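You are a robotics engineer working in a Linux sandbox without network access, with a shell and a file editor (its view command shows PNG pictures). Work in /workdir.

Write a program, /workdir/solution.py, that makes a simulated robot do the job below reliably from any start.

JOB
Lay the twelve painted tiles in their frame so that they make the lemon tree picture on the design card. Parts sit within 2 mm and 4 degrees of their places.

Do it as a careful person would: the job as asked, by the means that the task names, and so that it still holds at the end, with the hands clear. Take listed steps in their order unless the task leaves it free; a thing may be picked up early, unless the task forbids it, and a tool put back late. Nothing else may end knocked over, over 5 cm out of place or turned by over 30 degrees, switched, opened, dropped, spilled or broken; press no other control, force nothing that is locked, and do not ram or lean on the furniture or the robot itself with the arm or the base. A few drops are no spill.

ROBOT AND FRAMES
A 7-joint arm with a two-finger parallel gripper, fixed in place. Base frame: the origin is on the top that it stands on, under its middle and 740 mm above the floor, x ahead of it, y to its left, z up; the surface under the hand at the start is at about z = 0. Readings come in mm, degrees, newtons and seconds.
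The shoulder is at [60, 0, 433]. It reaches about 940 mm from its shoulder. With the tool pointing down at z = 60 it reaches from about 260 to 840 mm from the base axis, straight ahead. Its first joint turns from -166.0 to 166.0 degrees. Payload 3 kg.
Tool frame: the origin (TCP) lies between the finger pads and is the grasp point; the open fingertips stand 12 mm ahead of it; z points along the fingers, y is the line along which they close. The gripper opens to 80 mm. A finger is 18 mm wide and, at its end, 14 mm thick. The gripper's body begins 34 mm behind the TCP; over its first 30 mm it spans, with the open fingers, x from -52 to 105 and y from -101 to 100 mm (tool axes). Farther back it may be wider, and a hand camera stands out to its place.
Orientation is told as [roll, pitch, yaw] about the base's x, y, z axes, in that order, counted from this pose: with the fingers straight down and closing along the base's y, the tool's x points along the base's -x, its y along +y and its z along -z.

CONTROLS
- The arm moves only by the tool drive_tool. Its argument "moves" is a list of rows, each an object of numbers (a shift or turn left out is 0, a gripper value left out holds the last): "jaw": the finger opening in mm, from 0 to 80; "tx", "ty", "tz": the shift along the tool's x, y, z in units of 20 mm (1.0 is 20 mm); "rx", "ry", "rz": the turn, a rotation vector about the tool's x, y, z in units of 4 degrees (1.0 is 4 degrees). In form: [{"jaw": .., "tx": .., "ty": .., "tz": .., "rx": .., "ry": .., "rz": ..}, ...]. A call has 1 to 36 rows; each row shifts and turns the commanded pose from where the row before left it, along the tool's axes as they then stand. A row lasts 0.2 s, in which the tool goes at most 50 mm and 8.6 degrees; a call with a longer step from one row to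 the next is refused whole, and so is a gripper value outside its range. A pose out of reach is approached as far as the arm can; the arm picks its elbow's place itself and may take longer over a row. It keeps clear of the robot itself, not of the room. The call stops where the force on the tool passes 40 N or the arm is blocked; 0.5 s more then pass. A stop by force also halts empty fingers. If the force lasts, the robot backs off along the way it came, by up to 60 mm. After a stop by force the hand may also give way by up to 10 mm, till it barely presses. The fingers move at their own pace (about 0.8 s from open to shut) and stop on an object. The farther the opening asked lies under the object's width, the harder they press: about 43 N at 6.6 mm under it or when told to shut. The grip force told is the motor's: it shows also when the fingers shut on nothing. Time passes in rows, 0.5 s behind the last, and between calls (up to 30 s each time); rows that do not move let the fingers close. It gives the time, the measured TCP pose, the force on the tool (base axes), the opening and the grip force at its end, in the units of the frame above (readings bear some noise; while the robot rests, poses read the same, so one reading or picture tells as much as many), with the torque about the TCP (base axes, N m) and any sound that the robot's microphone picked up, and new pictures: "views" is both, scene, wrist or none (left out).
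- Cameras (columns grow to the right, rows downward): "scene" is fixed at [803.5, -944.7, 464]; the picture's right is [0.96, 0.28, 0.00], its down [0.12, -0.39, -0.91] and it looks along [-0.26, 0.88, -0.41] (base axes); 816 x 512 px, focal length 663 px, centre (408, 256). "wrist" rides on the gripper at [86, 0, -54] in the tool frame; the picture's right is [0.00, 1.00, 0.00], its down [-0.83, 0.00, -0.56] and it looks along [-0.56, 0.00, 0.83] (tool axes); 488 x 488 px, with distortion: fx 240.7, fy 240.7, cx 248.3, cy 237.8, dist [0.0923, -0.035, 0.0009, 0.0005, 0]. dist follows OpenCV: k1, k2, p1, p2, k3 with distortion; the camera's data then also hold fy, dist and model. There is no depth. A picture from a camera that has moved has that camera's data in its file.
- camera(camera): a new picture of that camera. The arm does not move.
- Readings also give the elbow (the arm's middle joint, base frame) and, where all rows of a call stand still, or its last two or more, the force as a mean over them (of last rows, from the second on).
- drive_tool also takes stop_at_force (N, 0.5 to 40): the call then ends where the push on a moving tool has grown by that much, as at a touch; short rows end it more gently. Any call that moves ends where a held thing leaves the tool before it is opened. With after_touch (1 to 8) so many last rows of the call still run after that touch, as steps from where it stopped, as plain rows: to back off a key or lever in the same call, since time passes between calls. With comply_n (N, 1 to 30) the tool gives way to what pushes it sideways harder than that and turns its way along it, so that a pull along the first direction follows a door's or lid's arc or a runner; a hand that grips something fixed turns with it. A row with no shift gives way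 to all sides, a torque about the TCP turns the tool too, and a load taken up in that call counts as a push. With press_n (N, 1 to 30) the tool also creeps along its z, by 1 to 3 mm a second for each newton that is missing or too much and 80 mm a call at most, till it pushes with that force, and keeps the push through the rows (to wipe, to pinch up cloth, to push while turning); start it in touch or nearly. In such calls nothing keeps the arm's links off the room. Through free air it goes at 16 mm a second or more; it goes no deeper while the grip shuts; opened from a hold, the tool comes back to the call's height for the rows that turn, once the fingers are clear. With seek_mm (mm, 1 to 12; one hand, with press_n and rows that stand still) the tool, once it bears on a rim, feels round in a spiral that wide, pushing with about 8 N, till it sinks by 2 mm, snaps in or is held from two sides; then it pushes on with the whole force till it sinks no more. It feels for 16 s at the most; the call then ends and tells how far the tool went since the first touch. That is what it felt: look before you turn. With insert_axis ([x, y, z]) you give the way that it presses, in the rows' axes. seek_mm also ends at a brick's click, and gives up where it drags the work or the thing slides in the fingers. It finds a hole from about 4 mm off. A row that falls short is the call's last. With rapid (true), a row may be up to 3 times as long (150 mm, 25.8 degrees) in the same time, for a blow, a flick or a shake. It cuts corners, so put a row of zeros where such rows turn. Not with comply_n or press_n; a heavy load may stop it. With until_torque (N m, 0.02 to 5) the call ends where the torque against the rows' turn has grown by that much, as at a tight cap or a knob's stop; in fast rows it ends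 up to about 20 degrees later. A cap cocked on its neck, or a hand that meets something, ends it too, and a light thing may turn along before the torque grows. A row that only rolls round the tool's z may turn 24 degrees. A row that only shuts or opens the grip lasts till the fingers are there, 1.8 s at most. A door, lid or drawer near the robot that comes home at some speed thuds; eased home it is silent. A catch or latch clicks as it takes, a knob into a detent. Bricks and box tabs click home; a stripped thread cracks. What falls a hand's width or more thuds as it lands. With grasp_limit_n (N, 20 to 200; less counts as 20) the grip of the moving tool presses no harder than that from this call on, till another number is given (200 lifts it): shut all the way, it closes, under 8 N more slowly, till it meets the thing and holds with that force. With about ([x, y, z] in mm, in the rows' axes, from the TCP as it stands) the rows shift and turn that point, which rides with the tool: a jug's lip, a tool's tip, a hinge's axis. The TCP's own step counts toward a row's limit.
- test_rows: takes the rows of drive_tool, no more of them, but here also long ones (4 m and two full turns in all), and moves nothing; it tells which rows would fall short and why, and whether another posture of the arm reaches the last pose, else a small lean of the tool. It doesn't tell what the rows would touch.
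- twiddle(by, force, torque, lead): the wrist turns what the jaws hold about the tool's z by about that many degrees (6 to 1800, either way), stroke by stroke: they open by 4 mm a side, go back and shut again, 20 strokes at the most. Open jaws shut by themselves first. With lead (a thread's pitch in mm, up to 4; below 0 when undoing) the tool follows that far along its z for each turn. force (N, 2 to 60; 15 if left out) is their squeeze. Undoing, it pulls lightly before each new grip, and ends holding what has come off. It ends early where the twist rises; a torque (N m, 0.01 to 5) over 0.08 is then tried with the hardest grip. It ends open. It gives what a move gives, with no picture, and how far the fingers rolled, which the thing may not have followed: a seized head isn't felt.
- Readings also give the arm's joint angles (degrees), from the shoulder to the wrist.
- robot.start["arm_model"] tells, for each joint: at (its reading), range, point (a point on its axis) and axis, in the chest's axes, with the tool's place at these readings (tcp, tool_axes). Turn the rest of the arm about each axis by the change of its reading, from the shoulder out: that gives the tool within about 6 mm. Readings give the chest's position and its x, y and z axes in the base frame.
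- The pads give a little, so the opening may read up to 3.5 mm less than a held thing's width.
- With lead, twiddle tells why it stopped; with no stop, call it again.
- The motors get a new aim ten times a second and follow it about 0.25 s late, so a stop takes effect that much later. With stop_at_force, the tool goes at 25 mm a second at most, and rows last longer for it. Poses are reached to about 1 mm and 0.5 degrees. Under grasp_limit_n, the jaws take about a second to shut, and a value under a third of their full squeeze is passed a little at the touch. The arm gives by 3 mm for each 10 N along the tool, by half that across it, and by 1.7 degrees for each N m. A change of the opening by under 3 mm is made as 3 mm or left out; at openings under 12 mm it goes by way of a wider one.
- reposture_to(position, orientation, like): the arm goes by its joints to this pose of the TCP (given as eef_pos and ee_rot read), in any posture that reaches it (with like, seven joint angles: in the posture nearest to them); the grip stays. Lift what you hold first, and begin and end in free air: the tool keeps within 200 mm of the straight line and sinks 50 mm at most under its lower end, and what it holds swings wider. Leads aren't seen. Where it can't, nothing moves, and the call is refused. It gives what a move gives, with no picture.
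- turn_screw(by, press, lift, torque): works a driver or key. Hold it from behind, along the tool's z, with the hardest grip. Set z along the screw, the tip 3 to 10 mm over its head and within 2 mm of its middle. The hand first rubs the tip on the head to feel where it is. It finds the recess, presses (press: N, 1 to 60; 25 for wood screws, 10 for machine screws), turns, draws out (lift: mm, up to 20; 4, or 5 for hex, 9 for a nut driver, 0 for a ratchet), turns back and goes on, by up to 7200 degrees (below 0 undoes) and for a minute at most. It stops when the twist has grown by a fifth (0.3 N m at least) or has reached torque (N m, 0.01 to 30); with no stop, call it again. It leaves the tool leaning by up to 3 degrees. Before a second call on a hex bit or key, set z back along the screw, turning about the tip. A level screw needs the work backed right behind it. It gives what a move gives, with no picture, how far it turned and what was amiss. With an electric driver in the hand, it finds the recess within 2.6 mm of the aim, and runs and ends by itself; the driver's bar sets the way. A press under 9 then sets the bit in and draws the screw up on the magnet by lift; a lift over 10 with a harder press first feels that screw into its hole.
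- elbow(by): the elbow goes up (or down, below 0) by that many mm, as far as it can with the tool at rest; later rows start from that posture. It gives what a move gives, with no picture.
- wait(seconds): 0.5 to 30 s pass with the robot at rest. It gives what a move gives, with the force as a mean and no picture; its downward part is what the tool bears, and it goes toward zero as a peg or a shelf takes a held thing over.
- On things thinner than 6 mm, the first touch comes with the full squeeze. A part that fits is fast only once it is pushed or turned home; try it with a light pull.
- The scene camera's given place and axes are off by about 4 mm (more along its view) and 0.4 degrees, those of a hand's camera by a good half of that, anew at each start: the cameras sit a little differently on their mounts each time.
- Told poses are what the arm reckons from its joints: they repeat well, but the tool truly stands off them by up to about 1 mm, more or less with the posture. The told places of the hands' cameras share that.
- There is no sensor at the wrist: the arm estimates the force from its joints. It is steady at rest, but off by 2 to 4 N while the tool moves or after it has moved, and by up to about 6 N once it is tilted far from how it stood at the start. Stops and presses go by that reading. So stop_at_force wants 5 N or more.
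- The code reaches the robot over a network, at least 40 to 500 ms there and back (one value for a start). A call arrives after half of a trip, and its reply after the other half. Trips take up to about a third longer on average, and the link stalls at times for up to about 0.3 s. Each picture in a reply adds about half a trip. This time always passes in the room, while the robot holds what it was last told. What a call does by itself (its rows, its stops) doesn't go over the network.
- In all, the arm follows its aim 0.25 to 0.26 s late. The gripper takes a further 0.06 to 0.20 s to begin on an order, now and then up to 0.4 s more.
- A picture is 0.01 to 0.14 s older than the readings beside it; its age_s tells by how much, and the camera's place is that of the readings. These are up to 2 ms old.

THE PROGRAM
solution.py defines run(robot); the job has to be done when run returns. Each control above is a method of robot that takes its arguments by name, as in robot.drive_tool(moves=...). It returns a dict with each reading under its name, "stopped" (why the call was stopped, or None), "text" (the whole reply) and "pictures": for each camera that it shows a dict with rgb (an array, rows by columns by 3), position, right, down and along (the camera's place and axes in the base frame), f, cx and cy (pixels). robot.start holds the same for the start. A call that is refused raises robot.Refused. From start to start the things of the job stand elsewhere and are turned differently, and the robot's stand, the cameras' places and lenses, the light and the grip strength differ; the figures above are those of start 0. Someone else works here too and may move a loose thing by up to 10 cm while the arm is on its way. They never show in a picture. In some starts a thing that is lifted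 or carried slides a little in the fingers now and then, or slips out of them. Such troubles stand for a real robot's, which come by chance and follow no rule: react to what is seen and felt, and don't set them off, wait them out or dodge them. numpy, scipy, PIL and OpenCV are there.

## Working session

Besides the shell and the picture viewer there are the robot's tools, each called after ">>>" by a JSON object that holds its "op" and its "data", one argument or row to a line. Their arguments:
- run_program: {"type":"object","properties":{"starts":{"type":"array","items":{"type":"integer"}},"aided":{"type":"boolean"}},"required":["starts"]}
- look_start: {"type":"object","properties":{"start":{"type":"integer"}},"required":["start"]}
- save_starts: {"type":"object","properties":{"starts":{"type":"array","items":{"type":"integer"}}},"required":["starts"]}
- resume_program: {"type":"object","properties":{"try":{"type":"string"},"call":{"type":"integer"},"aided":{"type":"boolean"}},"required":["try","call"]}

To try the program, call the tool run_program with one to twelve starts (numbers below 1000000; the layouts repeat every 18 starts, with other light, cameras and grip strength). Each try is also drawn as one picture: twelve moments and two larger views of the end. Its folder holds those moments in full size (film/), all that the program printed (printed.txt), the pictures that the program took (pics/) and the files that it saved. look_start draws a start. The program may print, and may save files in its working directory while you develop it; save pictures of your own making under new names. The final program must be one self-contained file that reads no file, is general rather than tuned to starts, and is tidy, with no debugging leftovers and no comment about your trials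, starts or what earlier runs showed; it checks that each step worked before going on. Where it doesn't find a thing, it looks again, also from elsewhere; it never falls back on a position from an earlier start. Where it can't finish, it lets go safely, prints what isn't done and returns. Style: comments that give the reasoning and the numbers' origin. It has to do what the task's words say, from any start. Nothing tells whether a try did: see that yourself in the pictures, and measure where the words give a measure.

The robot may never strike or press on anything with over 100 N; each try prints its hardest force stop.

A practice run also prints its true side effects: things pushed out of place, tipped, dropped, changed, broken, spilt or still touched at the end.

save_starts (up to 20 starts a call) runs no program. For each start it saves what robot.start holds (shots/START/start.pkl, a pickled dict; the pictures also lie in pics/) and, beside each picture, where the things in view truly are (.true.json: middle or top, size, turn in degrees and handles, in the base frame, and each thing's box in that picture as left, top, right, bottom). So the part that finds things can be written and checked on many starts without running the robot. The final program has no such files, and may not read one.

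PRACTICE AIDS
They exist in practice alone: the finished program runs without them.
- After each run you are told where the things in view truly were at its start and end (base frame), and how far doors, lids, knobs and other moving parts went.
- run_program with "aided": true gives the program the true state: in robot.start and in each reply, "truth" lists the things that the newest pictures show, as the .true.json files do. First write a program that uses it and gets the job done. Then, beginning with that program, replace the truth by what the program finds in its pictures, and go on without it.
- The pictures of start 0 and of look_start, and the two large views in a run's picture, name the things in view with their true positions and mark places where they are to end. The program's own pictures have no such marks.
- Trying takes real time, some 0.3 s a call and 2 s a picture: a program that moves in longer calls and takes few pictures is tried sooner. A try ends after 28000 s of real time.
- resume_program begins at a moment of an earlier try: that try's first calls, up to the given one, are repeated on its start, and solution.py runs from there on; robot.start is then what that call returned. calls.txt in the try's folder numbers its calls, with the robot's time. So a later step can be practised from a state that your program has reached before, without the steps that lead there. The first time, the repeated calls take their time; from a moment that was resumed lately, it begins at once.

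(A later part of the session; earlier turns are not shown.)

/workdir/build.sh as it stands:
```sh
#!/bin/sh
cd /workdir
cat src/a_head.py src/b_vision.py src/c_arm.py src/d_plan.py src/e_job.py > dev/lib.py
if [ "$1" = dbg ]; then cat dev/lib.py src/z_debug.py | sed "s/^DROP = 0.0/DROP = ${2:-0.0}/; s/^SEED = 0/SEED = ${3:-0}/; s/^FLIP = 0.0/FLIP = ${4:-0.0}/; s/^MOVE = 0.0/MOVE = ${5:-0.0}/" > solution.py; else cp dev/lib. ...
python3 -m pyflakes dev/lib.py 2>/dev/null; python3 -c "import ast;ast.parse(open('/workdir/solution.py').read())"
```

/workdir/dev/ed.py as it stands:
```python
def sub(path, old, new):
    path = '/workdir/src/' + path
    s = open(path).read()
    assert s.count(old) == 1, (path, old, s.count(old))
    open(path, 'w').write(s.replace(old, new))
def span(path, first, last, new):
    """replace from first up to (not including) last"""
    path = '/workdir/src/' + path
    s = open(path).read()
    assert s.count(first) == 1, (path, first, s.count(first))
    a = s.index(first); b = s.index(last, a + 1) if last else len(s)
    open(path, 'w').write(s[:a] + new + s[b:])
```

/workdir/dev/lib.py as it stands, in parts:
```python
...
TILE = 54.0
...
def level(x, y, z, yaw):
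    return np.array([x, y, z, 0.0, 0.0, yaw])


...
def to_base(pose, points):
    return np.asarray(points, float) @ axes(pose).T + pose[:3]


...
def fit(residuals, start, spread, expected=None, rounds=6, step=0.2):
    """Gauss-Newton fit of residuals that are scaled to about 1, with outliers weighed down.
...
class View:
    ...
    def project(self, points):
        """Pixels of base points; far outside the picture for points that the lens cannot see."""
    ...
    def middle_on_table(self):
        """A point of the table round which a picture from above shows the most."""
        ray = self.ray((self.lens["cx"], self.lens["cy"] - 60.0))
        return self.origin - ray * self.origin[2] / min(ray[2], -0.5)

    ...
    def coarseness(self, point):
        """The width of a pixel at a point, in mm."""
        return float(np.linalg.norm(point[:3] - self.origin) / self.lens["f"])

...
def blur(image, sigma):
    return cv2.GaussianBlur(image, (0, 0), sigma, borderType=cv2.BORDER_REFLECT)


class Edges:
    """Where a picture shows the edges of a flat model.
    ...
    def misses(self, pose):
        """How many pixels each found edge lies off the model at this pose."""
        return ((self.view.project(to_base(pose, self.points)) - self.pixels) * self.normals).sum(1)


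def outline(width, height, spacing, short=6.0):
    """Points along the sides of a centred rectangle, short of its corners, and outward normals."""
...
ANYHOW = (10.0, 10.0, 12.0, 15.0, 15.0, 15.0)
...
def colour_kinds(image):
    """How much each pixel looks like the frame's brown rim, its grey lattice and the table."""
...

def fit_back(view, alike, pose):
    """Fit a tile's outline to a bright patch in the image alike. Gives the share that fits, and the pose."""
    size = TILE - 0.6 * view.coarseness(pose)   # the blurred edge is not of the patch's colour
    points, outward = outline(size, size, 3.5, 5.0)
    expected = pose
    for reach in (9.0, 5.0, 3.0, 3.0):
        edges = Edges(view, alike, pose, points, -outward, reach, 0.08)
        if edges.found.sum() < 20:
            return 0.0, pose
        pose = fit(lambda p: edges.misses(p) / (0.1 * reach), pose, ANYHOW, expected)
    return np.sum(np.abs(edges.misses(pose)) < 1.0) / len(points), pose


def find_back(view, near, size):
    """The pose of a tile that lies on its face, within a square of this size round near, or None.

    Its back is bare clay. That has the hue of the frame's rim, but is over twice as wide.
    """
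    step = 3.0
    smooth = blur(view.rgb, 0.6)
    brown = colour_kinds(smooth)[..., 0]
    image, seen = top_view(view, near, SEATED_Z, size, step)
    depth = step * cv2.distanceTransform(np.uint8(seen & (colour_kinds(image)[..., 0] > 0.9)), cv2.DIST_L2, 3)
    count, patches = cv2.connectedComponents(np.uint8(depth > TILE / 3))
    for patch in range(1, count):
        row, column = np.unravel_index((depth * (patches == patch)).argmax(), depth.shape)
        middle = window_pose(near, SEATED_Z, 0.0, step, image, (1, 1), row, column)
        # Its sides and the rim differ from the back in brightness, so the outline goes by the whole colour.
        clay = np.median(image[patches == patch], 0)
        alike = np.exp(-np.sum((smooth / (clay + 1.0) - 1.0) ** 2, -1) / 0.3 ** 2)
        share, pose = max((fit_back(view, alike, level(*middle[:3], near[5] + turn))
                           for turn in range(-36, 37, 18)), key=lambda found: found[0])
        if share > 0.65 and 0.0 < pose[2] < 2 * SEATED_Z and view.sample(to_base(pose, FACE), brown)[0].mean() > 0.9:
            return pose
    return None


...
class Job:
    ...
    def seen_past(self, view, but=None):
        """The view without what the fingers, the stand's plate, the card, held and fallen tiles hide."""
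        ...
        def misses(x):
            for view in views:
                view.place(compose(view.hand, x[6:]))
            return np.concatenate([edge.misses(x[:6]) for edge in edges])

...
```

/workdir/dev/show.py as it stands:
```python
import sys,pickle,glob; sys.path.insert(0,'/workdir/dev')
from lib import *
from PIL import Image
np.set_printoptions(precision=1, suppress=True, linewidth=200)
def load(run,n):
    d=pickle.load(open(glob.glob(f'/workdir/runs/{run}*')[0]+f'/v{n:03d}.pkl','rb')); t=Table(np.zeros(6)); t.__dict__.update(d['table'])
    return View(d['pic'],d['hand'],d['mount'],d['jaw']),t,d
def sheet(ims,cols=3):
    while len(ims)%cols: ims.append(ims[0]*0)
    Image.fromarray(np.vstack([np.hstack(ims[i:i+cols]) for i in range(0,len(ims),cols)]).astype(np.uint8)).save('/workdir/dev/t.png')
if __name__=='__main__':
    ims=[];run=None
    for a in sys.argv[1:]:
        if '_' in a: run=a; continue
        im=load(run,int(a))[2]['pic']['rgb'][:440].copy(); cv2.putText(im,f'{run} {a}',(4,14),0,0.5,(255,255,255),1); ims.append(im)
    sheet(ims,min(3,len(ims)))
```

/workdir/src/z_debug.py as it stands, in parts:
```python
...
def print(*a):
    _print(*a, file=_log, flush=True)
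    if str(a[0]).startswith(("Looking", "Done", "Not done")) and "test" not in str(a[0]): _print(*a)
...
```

View /workdir/dev/t.png

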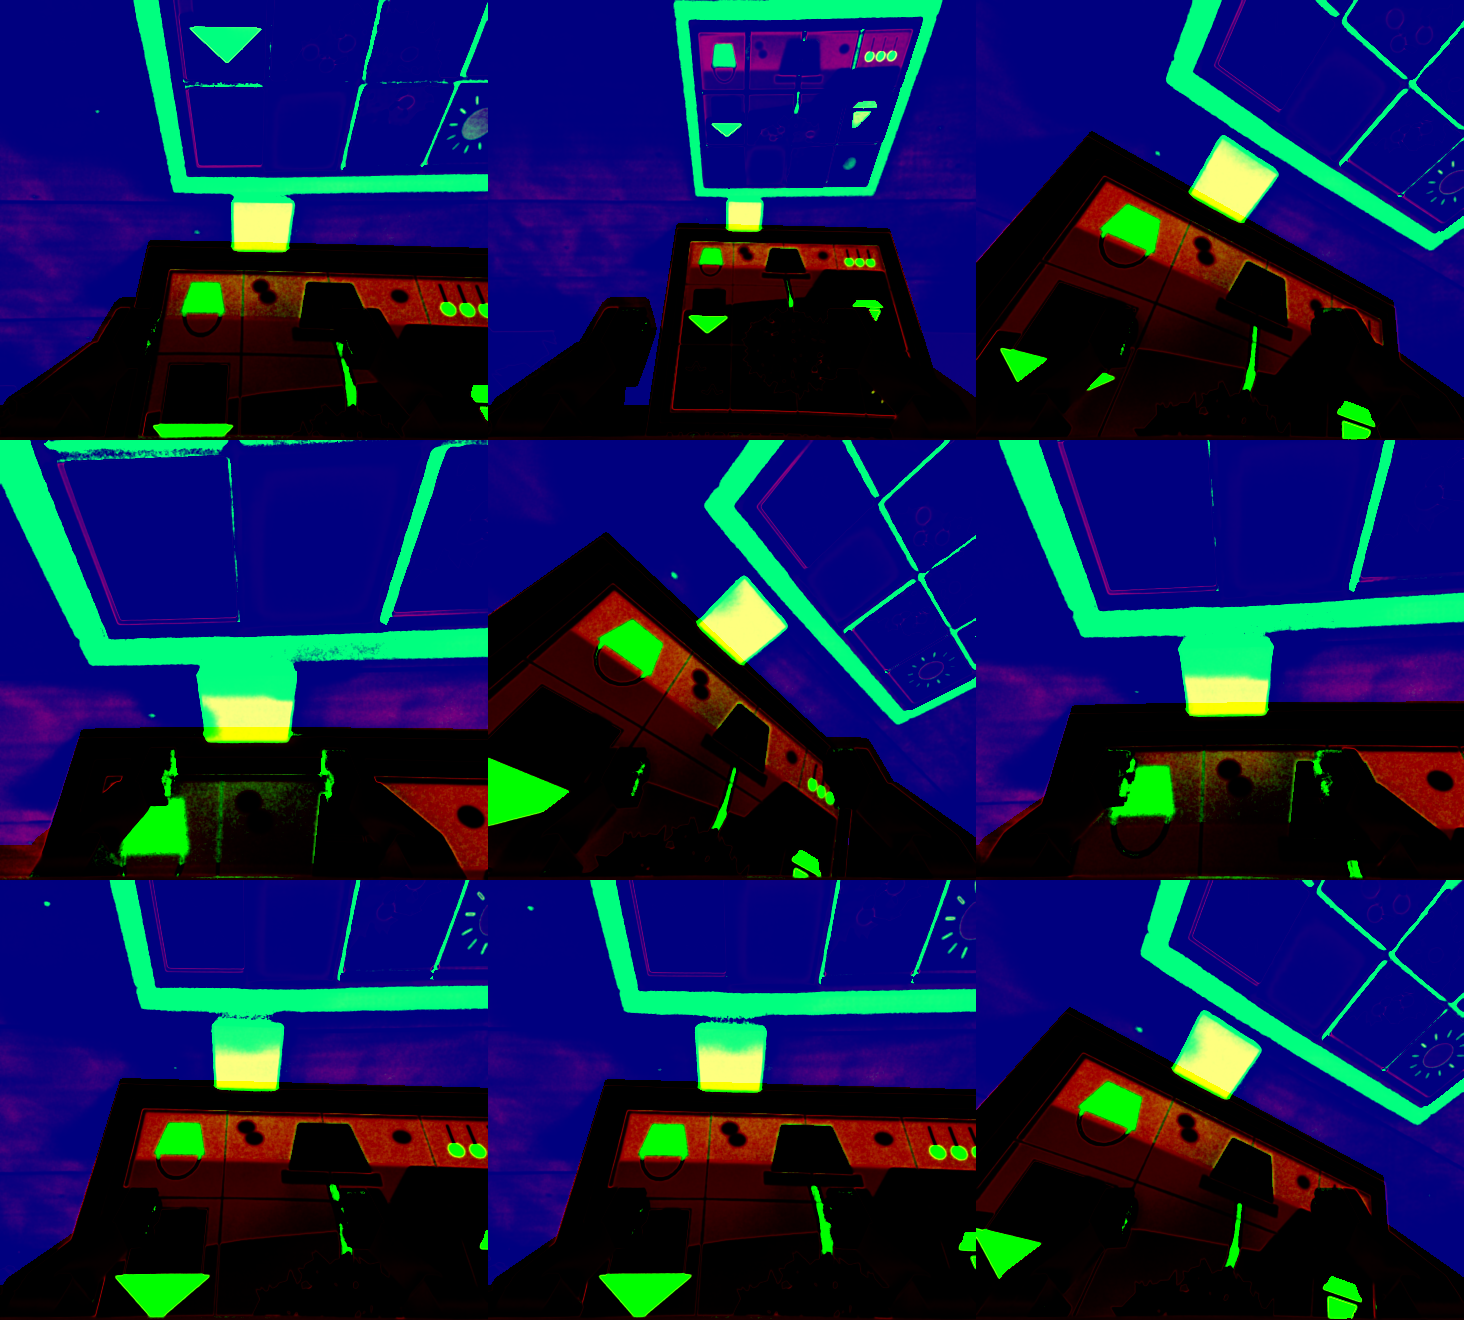

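```bash
cd /workdir/dev && cp lib.py lib_old.py && python3 - <<'E'
from ed import sub, span
span('b_vision.py','def fit_back(view, alike, pose):','def find_back','''def fit_back(view, pose):
    """Fit a tile's outline to a patch of one colour. Gives the share that fits, and the pose."""
    size = TILE - 0.6 * view.coarseness(pose)   # the blurred edge is not of the patch's colour
    points, outward = outline(size, size, 3.5, 5.0)
    view, smooth, expected = copy.copy(view), blur(view.rgb, 0.6), pose
    view.open = np.ones_like(view.open)     # the tile may lie right against something that is left out
    for reach in (9.0, 5.0, 3.0, 3.0):
        # A tile's sides and the rim differ from its back only in brightness, but so does a shadow
        # on the back. So each pixel is compared with that part of the back's middle which is nearest.
        middle, sigma = np.zeros(view.open.shape, np.float32), 5.0 / view.coarseness(pose)
        inner = (TILE / 2 - reach - 2.0) * np.array([(1, 1, 0), (1, -1, 0), (-1, -1, 0), (-1, 1, 0)])
        cv2.fillConvexPoly(middle, np.int32(view.project(to_base(pose, inner))), 1.0)
        clay = blur(smooth * middle[..., None], sigma) / (blur(middle, sigma)[..., None] + 1e-9)
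        alike = np.exp(-np.sum((smooth / (clay + 1.0) - 1.0) ** 2, -1) / 0.3 ** 2)
        edges = Edges(view, alike, pose, points, -outward, reach, 0.08)
        if edges.found.sum() < 20:
            return 0.0, pose
        pose = fit(lambda p: edges.misses(p) / (0.1 * reach), pose, ANYHOW, expected)
    return np.sum(np.abs(edges.misses(pose)) < 1.0) / len(points), pose


''')
sub('b_vision.py','''    smooth = blur(view.rgb, 0.6)
    brown = colour_kinds(smooth)[..., 0]
''','''    brown = colour_kinds(blur(view.rgb, 0.6))[..., 0]
''')
sub('b_vision.py','''        # Its sides and the rim differ from the back in brightness, so the outline goes by the whole colour.
        clay = np.median(image[patches == patch], 0)
        alike = np.exp(-np.sum((smooth / (clay + 1.0) - 1.0) ** 2, -1) / 0.3 ** 2)
        share, pose = max((fit_back(view, alike, level(*middle[:3], near[5] + turn))
                           for turn in range(-36, 37, 18)), key=lambda found: found[0])
''','''        share, pose = max((fit_back(view, level(*middle[:3], near[5] + turn)) for turn in range(-36, 37, 18)),
                          key=lambda found: found[0])
''')
E
cd .. && ./build.sh && cat > dev/t_i2.py <<'E'
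from show import *
import time, lib_old
files=sorted(glob.glob('/workdir/runs/034_start46/v0[5-9]*.pkl'))+[f for f in sorted(glob.glob('/workdir/runs/02[0-6]_start*/v*.pkl'))]
part=int(sys.argv[1])
for f in files[part::2]:
    run,n=f.split('/')[-2],int(f[-7:-4])
    try: v,t,d=load(run,n)
    except Exception: continue
    if d['held'] or t.card is None: continue
    truth=t.loose.get(-1)
    if truth is None and run[:3]!='034' and v.hand[2]<120: continue
    class J: table=t; held=None
    w=Job.seen_past(J,v,-1)
    near=np.r_[v.middle_on_table(),0,0,0]; size=900. if v.hand[2]>200 else 400.
    t0=time.time(); p=find_back(w,near,size); t1=time.time()-t0; q=lib_old.find_back(w,near,size)
    if p is not None or q is not None: print(run,n,'c',round(v.coarseness(p if p is not None else q),1),'new',p,'old',q,f'{t1:.1f}s',flush=True)
E
cd dev; export OMP_NUM_THREADS=1 OPENBLAS_NUM_THREADS=1; (timeout 560 python3 t_i2.py 0 > i0.out 2>&1 &) ; timeout 560 python3 t_i2.py 1 > i1.out 2>&1; sleep 8; sort -k1,1 -k2,2n i0.out i1.out | cut -c1-150
```

```text
020_start18 25 c 1.5 new [ 493.9 -392.     7.5    0.9   -0.4  -34.4] old [ 494.1 -392.3    8.6    0.1   -0.7  -34.1] 0.6s
020_start18 26 c 0.9 new [ 493.8 -393.2   11.3    0.2   -0.5  -34.3] old [ 493.8 -393.4   11.4    0.6   -0.4  -34.3] 0.7s
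020_start18 27 c 0.6 new [ 495.6 -394.2   12.1    0.     0.4  -34. ] old [ 495.3 -394.2   12.1    0.6    0.6  -33.9] 0.8s
020_start18 28 c 0.9 new [ 539.4 -313.8   11.    -0.1    0.9  -38.1] old [ 539.4 -314.    10.7   -0.4    0.8  -38.1] 0.7s
020_start18 29 c 1.6 new [ 539.5 -314.9    8.8   -0.6    0.7  -37.8] old [ 539.6 -315.     8.5   -0.5    0.6  -37.9] 0.7s
020_start18 30 c 0.9 new [ 540.1 -313.4   10.4    0.2    0.4  -38. ] old [ 540.  -313.4   10.4    0.2    0.5  -38. ] 0.7s
020_start18 34 c 2.4 new [-135.2 -501.1   27.3    2.2   -0.6  -37.4] old None 0.6s
020_start18 36 c 1.6 new [ 541.7 -314.3    5.8    0.5    0.7  -37.9] old [ 541.9 -314.4    5.3    0.8    0.6  -37.9] 0.6s
020_start18 37 c 0.9 new [ 540.1 -313.3   10.5    0.5    0.5  -37.8] old [ 540.  -313.4   10.5    0.3    0.6  -37.9] 0.7s
020_start18 48 c 0.6 new [ 505.9 -348.7   11.     1.     0.9  -38. ] old [ 505.9 -348.7   11.    -0.2    2.1  -38. ] 0.8s
020_start18 55 c 1.5 new [440.4 195.8   6.9  -0.6  -0.4 -54.8] old [440.4 195.5   6.5  -1.   -1.2 -54.8] 0.6s
020_start18 56 c 0.9 new [441.9 195.7  10.4   1.2   0.3 -54.9] old [442.  195.6  10.3   1.5   0.2 -54.9] 0.7s
020_start18 60 c 0.6 new [443.3 196.4  10.5  -2.3   0.7 -55.1] old [443.3 196.5  11.1  -4.3  -2.5 -55.1] 0.8s
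020_start18 61 c 0.6 new [443.8 195.1  11.7  -0.5   0.7 -55.1] old [443.7 195.1  12.1   0.1   0.3  35. ] 0.8s
020_start18 62 c 1.6 new [444.  193.5   7.7  -0.4   0.5 -54.9] old [444.  193.3   7.9  -0.4   0.4 -54.9] 0.6s
020_start18 63 c 0.9 new [443.5 195.1   9.8   0.7   0.2 -55. ] old [443.7 194.9   9.2   3.   -0.1 -54.6] 0.6s
020_start18 64 c 0.6 new [443.2 196.9   9.6  -3.2   0.5 -54.9] old [443.  196.9   9.8  -5.5  -2.6 -54.7] 0.8s
020_start18 65 c 1.5 new [444.5 196.4   5.8  -0.5   0.6 -54.5] old [444.2 196.    7.   -0.1  -0.6 -54.7] 0.6s
020_start18 66 c 0.9 new [443.2 196.4  10.4   0.5  -0.2 -55. ] old [443.2 196.3  11.2   2.3  -2.8 -55.6] 0.7s
020_start18 69 c 2.1 new [441.8 197.5   9.5   0.4  -1.2 -55.1] old [442.1 196.8  10.2   0.3  -1.3 -55.2] 0.5s
020_start18 70 c 0.9 new [443.6 196.6   9.8   1.3  -1.  -54.9] old [442.7 196.3  11.5   2.   -1.5 -55.2] 0.7s
020_start18 73 c 2.1 new [440.7 201.4   3.6  -0.4  -1.2 -55.1] old [441.1 200.6   4.4  -0.2  -1.7 -55.2] 0.6s
020_start18 74 c 0.9 new [442.9 197.2   9.5   0.1  -0.3 -55. ] old [443.  197.1   9.9  -0.6  -1.6 -55.2] 0.6s
020_start18 75 c 0.6 new [443.  196.8  10.1  -1.7  -1.8 -55. ] old [443.2 196.8  10.5  -6.2  -3.  -55. ] 0.7s
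020_start18 76 c 1.5 new [443.7 196.2   6.9  -0.7  -0.5 -55.4] old [443.7 195.9   7.3  -0.5  -2.2 -55.8] 0.6s
020_start18 77 c 0.9 new [443.  196.7  10.7   0.1  -0.7 -55.2] old [442.9 196.6  11.8   1.9  -2.8 -55.7] 0.7s
020_start18 80 c 2.1 new [441.4 198.    8.3   0.2  -1.  -55. ] old [442.  196.8  10.2  -0.7  -1.3 -54.8] 0.5s
020_start18 81 c 0.9 new [443.1 196.4  10.3   0.8  -0.3 -54.8] old [442.3 196.   11.7   1.3  -0.4 -55.1] 0.8s
020_start18 83 c 2.1 new [441.7 200.    6.5  -0.7  -1.5 -54.8] old [442.2 198.7   7.8  -0.7  -2.  -54.8] 0.6s
020_start18 84 c 0.9 new [443.1 197.2   9.6   0.5  -0.2 -55.1] old [443.2 197.1  10.   -0.1  -1.3 -55.2] 0.5s
020_start18 85 c 0.6 new [443.1 196.4  10.   -2.    0.5 -55.1] old [443.1 196.4  10.2  -4.9  -0.4 -55.1] 0.9s
020_start18 86 c 1.5 new [444.1 196.2   7.3  -0.5   1.6 -54.5] old [444.3 196.1   6.6  -0.1  -0.1 -54.9] 0.4s
020_start18 87 c 0.9 new [443.1 196.6   9.9   0.3   0.  -55. ] old [443.1 196.5  10.6   2.3  -2.2 -55.5] 0.7s
020_start18 89 c 2.8 new [  17.  -410.8   17.7  -12.5    1.4   46.9] old None 0.6s
020_start18 90 c 2.1 new [441.5 198.    7.7   0.7  -0.8 -55.2] old [442.  197.1   8.9   0.1  -1.  -55.1] 0.5s
020_start18 91 c 0.9 new [443.5 196.4  10.1   0.4  -0.9 -55. ] old [442.6 196.   12.    0.7  -0.8 -55.1] 0.7s
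020_start18 93 c 2.1 new [442.  199.8   5.8  -0.5  -1.1 -55.1] old [442.3 199.4   6.   -0.6  -1.7 -55.1] 0.6s
020_start18 94 c 0.9 new [442.7 197.    9.9   0.1  -0.8 -55. ] old [442.9 197.   10.1  -0.6  -1.7 -55.1] 0.6s
020_start18 95 c 0.6 new [443.1 196.8  10.   -2.1  -1.9 -55. ] old [443.  196.9  10.2  -5.4  -4.6 -54.8] 0.8s
020_start18 96 c 1.5 new [444.6 196.3   5.5  -0.6   1.  -54.8] old [444.8 196.1   5.3  -0.2  -0.7 -55.2] 0.4s
020_start18 97 c 0.9 new [443.  196.4  10.6  -0.1  -0.7 -55.2] old [443.  196.3  11.6   1.6  -2.7 -55.7] 0.6s
020_start18 99 c 2.3 new [440.6 163.6  32.7  -3.2  -2.8  31.4] old None 0.5s
020_start18 100 c 2.2 new [441.9 196.9  11.2  -0.4  -1.7 -54.8] old [442.2 196.4  11.6  -0.4  -2.  -55. ] 0.4s
020_start18 101 c 0.9 new [443.  196.7  10.3   0.3  -0.3 -55. ] old [443.  196.6  11.3   2.1  -2.5 -55.7] 0.6s
020_start18 103 c 2.1 new [441.2 201.2   4.6   0.2  -1.1 -55.4] old [441.5 200.3   5.4   0.3  -1.4 -55.7] 0.6s
020_start18 104 c 0.9 new [443.2 197.2   9.5   0.3  -0.3 -54.8] old [443.3 197.1   9.9  -0.4  -1.6 -54.9] 0.5s
020_start18 105 c 0.6 new [443.  196.8   9.6  -2.2   0.1 -55.1] old [442.9 196.9   9.8  -6.   -1.9 -55.1] 0.9s
020_start18 106 c 1.5 new [444.4 196.3   6.5  -0.8  -1.8 -55.6] old [445.  196.2   5.    0.2  -1.4 -55.4] 0.6s
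020_start18 107 c 0.9 new [443.  196.6  10.6   0.2  -1.2 -55.2] old [443.  196.5  11.4   2.   -3.3 -55.7] 0.7s
020_start18 110 c 2.1 new [441.8 198.2   9.3  -0.   -1.1 -55. ] old [442.1 197.3  10.4  -0.4  -1.2 -55. ] 0.5s
020_start18 111 c 0.9 new [443.3 196.7   9.8   0.9  -1.3 -55. ] old [442.4 196.3  11.4   1.2  -1.2 -55.2] 0.7s
020_start18 112 c 2.4 new [-164.  -529.5   21.7    4.8   -1.7  -39.4] old None 0.6s
020_start18 114 c 2.1 new [442.2 198.9   8.4  -0.4  -2.1 -55.1] old [442.3 198.5   8.5  -0.2  -2.1 -55.4] 0.4s
020_start18 115 c 0.9 new [443.  197.1   9.8  -0.3  -0.4 -54.9] old [443.1 197.   10.3  -1.   -1.7 -55.1] 0.7s
020_start18 116 c 0.6 new [443.  196.8  10.1  -1.7  -0.5 -55.1] old [443.  196.8  10.4  -5.5  -1.9 -54.9] 0.7s
020_start18 117 c 1.5 new [444.6 196.4   5.9   0.    0.3 -54.9] old [444.7 196.1   6.    0.2  -0.1 -55. ] 0.6s
020_start18 118 c 0.9 new [443.3 196.5  10.1   0.6   0.3 -54.9] old [443.4 196.5  10.6   2.5  -2.6 -55.5] 0.6s
020_start18 121 c 2.1 new [441.5 197.5   8.6  -0.3  -1.3 -55.1] old [441.9 196.6   9.8  -0.8  -1.6 -55.1] 0.6s
020_start18 122 c 0.9 new [443.1 196.5  10.    0.9  -1.3 -55. ] old [442.2 196.1  11.7   1.5  -1.5 -55.2] 0.7s
020_start18 124 c 2.1 new [441.4 200.1   5.5   1.   -1.4 -55.8] old [441.7 199.2   6.5   0.6  -1.8 -55.7] 0.6s
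020_start18 125 c 0.9 new [442.8 197.2  10.    0.4  -0.8 -55.1] old [442.9 197.1  10.2  -0.2  -1.7 -55.2] 0.7s
020_start18 126 c 0.6 new [443.  196.6  10.2  -1.5  -0.4 -55. ] old [443.  196.6  10.4  -5.   -1.9 -55. ] 0.8s
020_start18 127 c 1.5 new [444.1 196.1   6.4  -0.4  -1.7 -55.6] old [443.8 195.7   7.5  -0.5  -3.5 -55.9] 0.6s
020_start18 128 c 0.9 new [443.1 196.4  10.7  -0.1   0.1 -55.1] old [443.1 196.4  11.5   1.7  -2.2 -55.6] 0.7s
020_start18 130 c 2.4 new [439.5 170.5  28.    1.5  -3.3 -57. ] old None 0.6s
020_start18 131 c 2.2 new [442.5 196.7  11.8  -0.3  -2.  -54.7] old [442.8 196.3  12.   -0.6  -2.3 -54.8] 0.6s
020_start18 132 c 0.9 new [442.9 196.6  10.4   0.1  -0.1 -55.1] old [442.8 196.6  11.4   1.8  -2.  -55.4] 0.5s
020_start18 134 c 2.1 new [442.1 199.    8.3  -0.6  -1.7 -55.3] old [442.4 198.3   9.   -0.5  -2.1 -55.4] 0.5s
020_start18 135 c 0.9 new [443.1 197.2   9.4   0.4  -0.2 -54.9] old [443.3 197.2   9.5  -0.1  -1.3 -55. ] 0.7s
020_start18 142 c 0.9 new [428.2 183.2  11.4  -0.4  -0.3 -55.2] old [428.1 182.9  11.4  -0.5  -0.2 -55.2] 0.7s
020_start18 148 c 1.6 new [427.6 183.4   5.7  -0.4  -0.4 -54.8] old [427.7 183.2   5.5  -0.4  -0.6 -55. ] 0.6s
020_start18 149 c 0.9 new [426.2 182.5  10.2   0.2  -0.7 -55. ] old [426.3 182.7  10.2  -0.6  -2.8 -55.5] 0.6s
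020_start18 150 c 2.5 new [428.8 190.7   6.   -0.3  -0.7 -55.3] old [429.3 192.8   4.1  -0.4  -1.1 -55.7] 0.6s
020_start18 151 c 0.8 new [425.2 182.6  10.4   0.5  -1.  -55.2] old [425.3 182.6  10.9  -1.2  -2.2 -55. ] 0.7s
020_start18 155 c 1.6 new [426.3 183.8   6.9  -1.   -2.  -55. ] old [426.4 183.6   6.9  -1.1  -2.  -55. ] 0.6s
020_start18 156 c 0.9 new [425.5 182.9  10.   -0.1  -1.  -55. ] old [425.4 182.8  10.1   0.3  -2.  -55.1] 0.7s
020_start18 160 c 0.6 new [426.9 180.8  11.7   0.8   0.9  34.6] old [426.8 181.2  12.6   0.7   0.9  34.6] 0.7s
020_start18 161 c 1.6 new [427.2 179.1   6.4   0.7   0.3 -55.2] old [427.3 178.8   6.4  -0.2  -0.1 -55.4] 0.6s
020_start18 162 c 0.9 new [426.3 180.8   9.3   0.4  -0.1 -54.7] old [426.5 180.5   8.5   0.9  -0.5 -54.6] 0.6s
020_start18 163 c 0.6 new [426.9 180.8  11.7  -0.6   0.2 -55.1] old [426.9 180.8  12.1  -0.5   0.1 -55.1] 0.9s
020_start18 164 c 1.6 new [427.1 179.4   6.6  -0.7   0.  -54.7] old [427.4 178.9   5.7  -0.7  -0.2 -54.7] 0.6s
020_start18 165 c 0.9 new [426.5 180.6   9.6   1.   -0.3 -54.7] old [426.8 180.2   8.6   2.   -0.8 -54.6] 0.6s
020_start18 166 c 0.6 new [426.6 180.8  11.4  -0.7   0.5 -55.2] old [426.6 180.7  11.7  -0.6  -0.  -55.3] 0.9s
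020_start18 167 c 0.6 new [427.3 180.5  11.6  -0.1   0.5 -54.9] old [427.4 180.3  11.9  -0.3  -0.2 -55.1] 0.8s
020_start18 168 c 0.6 new [427.1 181.   11.5  -0.3   0.3 -54.5] old [427.1 180.9  11.8  -0.6  -0.  -54.6] 0.8s
020_start18 169 c 0.6 new [426.6 180.3  11.5  -0.6   0.8 -54.8] old [426.7 180.   11.7  -0.7   0.2 -55. ] 0.8s
020_start18 170 c 0.6 new [426.4 181.2  11.4  -0.4   0.4 -54.7] old [426.4 181.1  11.7  -0.9   0.1 -55. ] 0.9s
020_start18 172 c 1.7 new [427.2 186.4   3.5   0.5  -0.8 -54.6] old [427.2 186.2   3.3   0.3  -1.  -54.6] 0.6s
020_start18 173 c 0.9 new [426.2 182.2  10.1  -0.2  -1.2 -54.3] old [426.2 182.1   9.9  -0.   -1.3 -54.4] 0.8s
020_start19 21 c 1.5 new [ 553.8 -255.2    9.7    0.4   -0.7  -41.7] old [ 553.8 -255.3   10.     1.1   -0.7  -41.8] 0.6s
020_start19 22 c 0.8 new [ 554.2 -255.8   11.4   -0.3    0.5  -41.5] old [ 554.3 -255.9   11.7   -1.3    0.4  -41.3] 0.8s
020_start19 23 c 0.5 new [ 556.1 -257.2   12.     0.2    1.3  -41.8] old [ 556.4 -257.5   12.1   -0.1    1.1  -42.4] 0.8s
020_start19 24 c 0.7 new [ 449.4 -299.6   31.4    0.5   -3.8   22.9] old [ 449.7 -299.2   32.9    2.1   -4.8   22.6] 0.8s
020_start19 25 c 0.5 new [ 449.8 -300.    31.6   -0.1   -3.    23.1] old [ 449.8 -300.1   31.7    3.9    0.2  -66.5] 0.8s
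020_start19 26 c 1.4 new [ 449.8 -299.7   30.2    0.4   -0.2  -67.3] old [ 449.8 -299.7   30.     1.5    0.2  -67.2] 0.8s
020_start19 27 c 0.7 new [ 449.7 -299.8   31.1    2.6   -0.1  -66.8] old [ 449.7 -299.9   31.     4.1    0.1  -66.5] 0.7s
020_start19 28 c 0.5 new [ 450.1 -300.2   31.4   -0.2   -3.    23.1] old [ 450.  -300.2   31.6    0.    -4.    23.5] 0.9s
020_start19 29 c 0.5 new [ 449.8 -300.    31.6    0.3   -3.2   23.2] old [ 450.  -300.3   31.6    0.    -3.4   23.5] 0.8s
020_start19 31 c 1.5 new [ 449.8 -298.7   32.6    1.9    0.4  -66.6] old [ 449.8 -298.7   32.6    2.     0.3  -66.7] 0.6s
020_start19 32 c 0.7 new [ 449.7 -299.9   31.     2.8    0.   -66.7] old [ 449.7 -299.8   31.5    0.6   -4.1   23.5] 1.0s
020_start19 33 c 0.5 new [ 450.1 -300.2   31.6   -0.1   -3.    23.1] old [ 450.1 -300.2   31.7    3.9    0.1  -66.4] 0.8s
020_start19 34 c 0.5 new [ 449.9 -300.1   31.8    0.1   -3.3   23.1] old [ 450.  -300.2   31.7    0.3   -4.5   23.4] 1.2s
020_start19 35 c 1.4 new [ 449.8 -299.8   29.8    1.5   -0.4  -67.2] old [ 449.9 -299.9   29.5    1.5   -0.6  -67.1] 0.6s
020_start19 36 c 0.7 new [ 449.8 -299.8   31.3   -0.2   -2.5   23. ] old [ 449.7 -299.9   31.2    0.1   -4.    23.2] 0.9s
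020_start19 37 c 0.5 new [ 449.9 -300.2   31.8   -0.1   -2.9   23.2] old [ 449.9 -300.3   31.8    3.7    0.   -66.4] 0.9s
020_start19 38 c 0.5 new [ 450.2 -298.8   31.5   -1.3   -2.5   23.2] old [ 450.3 -298.8   31.4    2.7   -1.5  -67.2] 1.1s
020_start19 60 c 0.6 new [ 529.6 -301.7   11.9    1.2   -1.1  -21.7] old [ 529.7 -301.7   12.1    0.     0.6  -21.8] 0.8s
021_start18 32 c 1.5 new [ 483.9 -399.     8.3   -0.5   -0.3  -34.2] old [ 483.9 -399.2    8.4   -0.4   -0.4  -34.1] 0.6s
021_start18 33 c 0.8 new [ 484.3 -400.4   11.2   -0.2   -0.3  -34. ] old [ 484.3 -400.6   11.4   -0.    -0.3  -34. ] 1.0s
021_start18 34 c 0.6 new [ 486.1 -401.4   12.    -0.5    0.4  -34.2] old [ 485.9 -401.5   12.     0.2    0.7  -34. ] 0.9s
021_start18 46 c 1.8 new [ 487.2 -401.9   10.5    0.2    0.5  -34. ] old [ 487.2 -402.    10.5    0.1    0.5  -34. ] 0.6s
021_start18 47 c 0.9 new [ 484.7 -400.1   11.     0.    -0.3  -34.1] old [ 484.6 -400.4   11.3   -0.2   -0.7  -34.2] 0.6s
021_start18 54 c 1.8 new [ 486.2 -404.3    9.2    1.3    1.4  -33.7] old [ 485.5 -403.7   10.4    1.9    1.5  -33.4] 0.7s
021_start18 55 c 0.8 new [ 485.5 -401.2   11.    -0.1    0.5  -34. ] old [ 485.4 -401.3   10.9   -0.1    0.5  -34. ] 0.6s
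021_start18 60 c 0.6 new [ 486.2 -377.8   11.7   -0.7    1.9  -33.9] old [ 486.3 -377.9   11.9   -1.6    3.4  -34. ] 0.8s
021_start18 61 c 0.6 new [ 499.1 -356.3   11.2   -0.2    2.2  -33.6] old [ 499.2 -356.3   11.4   -1.3    3.7  -33.7] 0.7s
021_start21 14 c 1.5 new [ 503.9 -287.     7.6   -1.    -1.2  -51.7] old [ 503.8 -287.     7.2   -0.8   -1.   -51.8] 0.7s
021_start21 15 c 0.8 new [ 503.8 -287.5   10.1    0.2   -0.1  -52.3] old [ 503.8 -287.7   10.4    0.5   -0.1  -52.3] 0.7s
021_start21 24 c 1.8 new [ 504.6 -290.2   10.1    0.     1.3  -52.3] old [ 504.7 -290.3   10.     0.     1.3  -52.4] 0.6s
021_start21 25 c 0.8 new [ 505.4 -287.5   10.2   -0.3   -0.2  -52.3] old [ 505.3 -287.6   10.3   -0.4   -0.4  -52.4] 0.6s
021_start21 44 c 0.6 new [ 504.6 -288.8   10.8    1.6    3.4  -52.1] old [ 504.6 -288.8   10.8    1.3    4.2  -52.1] 0.7s
034_start46 53 c 1.9 new [679.9 -95.7   4.7  -1.5  -1.7 -46.8] old None 0.7s
034_start46 54 c 1.8 new [679.3 -95.1   5.   -0.4   0.8 -46.5] old None 0.6s
034_start46 55 c 1.6 new [679.7 -97.7   7.2  -1.2  -0.6 -46.6] old None 0.7s
034_start46 56 c 1.7 new [674.7 -94.6   8.   -0.   -0.3 -46.6] old [683.9 -97.7  23.9  -1.7  -4.7 -45.4] 0.6s
034_start46 57 c 0.9 new [678.4 -94.8   8.9  -0.5   0.7 -46.4] old [678.6 -94.9  10.4   1.4  -1.4 -46.7] 0.8s
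034_start46 59 c 1.6 new [679.8 -94.    5.5   0.7  -0.1 -46.7] old None 0.7s
034_start46 61 c 1.9 new [680.  -95.8   4.9  -1.8  -1.1 -46.7] old None 0.6s
034_start46 65 c 1.7 new [673.9 -91.5   2.5   0.5   0.6 -46.6] old [682.5 -99.3  23.2   0.4  -5.2 -46.4] 0.6s
034_start46 66 c 0.9 new [677.9 -94.6   8.9  -0.1  -0.1 -46.6] old [678.7 -96.8  17.9   2.   -7.6 -47.4] 0.6s
034_start46 67 c 0.7 new [679.  -95.2  10.8  -0.3  -0.1 -46.5] old None 0.7s
034_start46 69 c 1.6 new [680.2 -93.7   4.3   1.2   2.4 -46.2] old [679.9 -93.7   3.9  -1.9  -4.6 -47. ] 0.6s
034_start46 70 c 0.9 new [678.7 -95.8  10.6  -1.    0.2 -46.5] old None 0.7s
034_start46 71 c 1.7 new [ 655.2 -126.1   41.8  -16.1  -28.1   37.9] old None 0.6s
034_start46 72 c 1.6 new [681.2 -98.4   4.4  -0.7  -0.8 -46.9] old [673.6 -93.2  24.4   1.9   5.2 -45.8] 0.6s
034_start46 73 c 0.9 new [679.1 -95.5  10.   -0.7   0.5 -46.6] old None 0.7s
034_start46 77 c 1.6 new [679.2 -97.2   7.   -1.2  -0.3 -46.6] old None 0.6s
034_start46 78 c 1.5 new [678.9 -95.7   6.8  -1.7  -4.9 -47. ] old None 0.7s
034_start46 79 c 1.5 new [678.5 -94.3   6.1  -2.2   0.9 -46.4] old None 0.7s
034_start46 80 c 2.1 new [661.1 -51.   39.5  -2.9  -1.3  46.2] old None 0.4s
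034_start46 81 c 1.7 new [661.  -86.7  26.1  -7.8  -4.9 -47.7] old None 0.5s
034_start46 82 c 3.0 new [-167.1 -582.6   26.1    4.1   -3.5  -16.5] old None 0.6s
034_start46 84 c 1.5 new [680.  -96.3   5.5  -2.5  -1.6 -47. ] old None 0.7s
034_start46 86 c 1.9 new [680.3 -96.    4.3  -0.8  -0.6 -46.8] old None 0.6s
034_start46 87 c 2.0 new [681.2 -98.5   2.6  -1.4  -0.6 -46.7] old [672.2 -93.2  27.2   0.8   6.5 -45.8] 0.6s
034_start46 88 c 0.9 new [678.4 -94.7   8.7  -0.5   0.3 -46.5] old [678.5 -94.1   6.9  -0.6   1.7 -46.1] 0.7s
034_start46 90 c 1.5 new [679.1 -95.    7.1  -2.    0.5 -46.6] old [679.3 -94.8   7.9   1.9  -1.3  43.7] 0.7s
034_start46 91 c 0.9 new [678.7 -95.6  10.6  -0.1  -1.1 -46.6] old None 0.7s
034_start46 92 c 1.7 new [682.9 -96.8   3.8   0.8  -0.6 -46.2] old None 0.6s
034_start46 93 c 2.3 new [672.5 -98.3   4.8   1.2  -0.1 -46.7] old [669.7 -99.1   0.3   1.    0.4 -46.9] 0.6s
034_start46 94 c 0.9 new [676.7 -95.    8.4   0.2   0.1 -46.5] old [681.2 -97.3  22.9  -1.9  -9.5 -45.4] 0.7s
034_start46 95 c 0.6 new [ 673.1 -101.2   13.8   16.8    3.5  -43.5] old None 0.9s
034_start46 97 c 1.6 new [680.1 -93.9   5.3   0.1   0.3 -46.8] old None 0.7s
034_start46 99 c 1.5 new [679.1 -96.6   6.5  -1.9  -1.5 -46.7] old [677.1 -95.7  22.6   6.4   9.8 -44.9] 0.7s
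```

```bash
cd /workdir && ls && cat build.sh && wc -l src/*.py && ls runs | tail -20
```

```text
build.sh
dev
pics
runs
shots
solution.py
src
src_bak1
src_bak2
src_bak3
src_bak4
src_bak5
start0
#!/bin/sh
cd /workdir
cat src/a_head.py src/b_vision.py src/c_arm.py src/d_plan.py src/e_job.py > dev/lib.py
if [ "$1" = dbg ]; then cat dev/lib.py src/z_debug.py | sed "s/^DROP = 0.0/DROP = ${2:-0.0}/; s/^SEED = 0/SEED = ${3:-0}/; s/^FLIP = 0.0/FLIP = ${4:-0.0}/; s/^MOVE = 0.0/MOVE = ${5:-0.0}/" > solution.py; else cp dev/lib.py solution.py; fi
python3 -m pyflakes dev/lib.py 2>/dev/null; python3 -c "import ast;ast.parse(open('/workdir/solution.py').read())"
  172 src/a_head.py
  518 src/b_vision.py
  335 src/c_arm.py
  248 src/d_plan.py
  546 src/e_job.py
  112 src/z_debug.py
 1931 total
031_start38
031_start39
031_start40
032_start11
032_start2
032_start8
032_start9
033_start14
033_start17
033_start2
034_start41
034_start42
034_start43
034_start44
034_start45
034_start46
034_start47
034_start48
034_start49
035_start46
```

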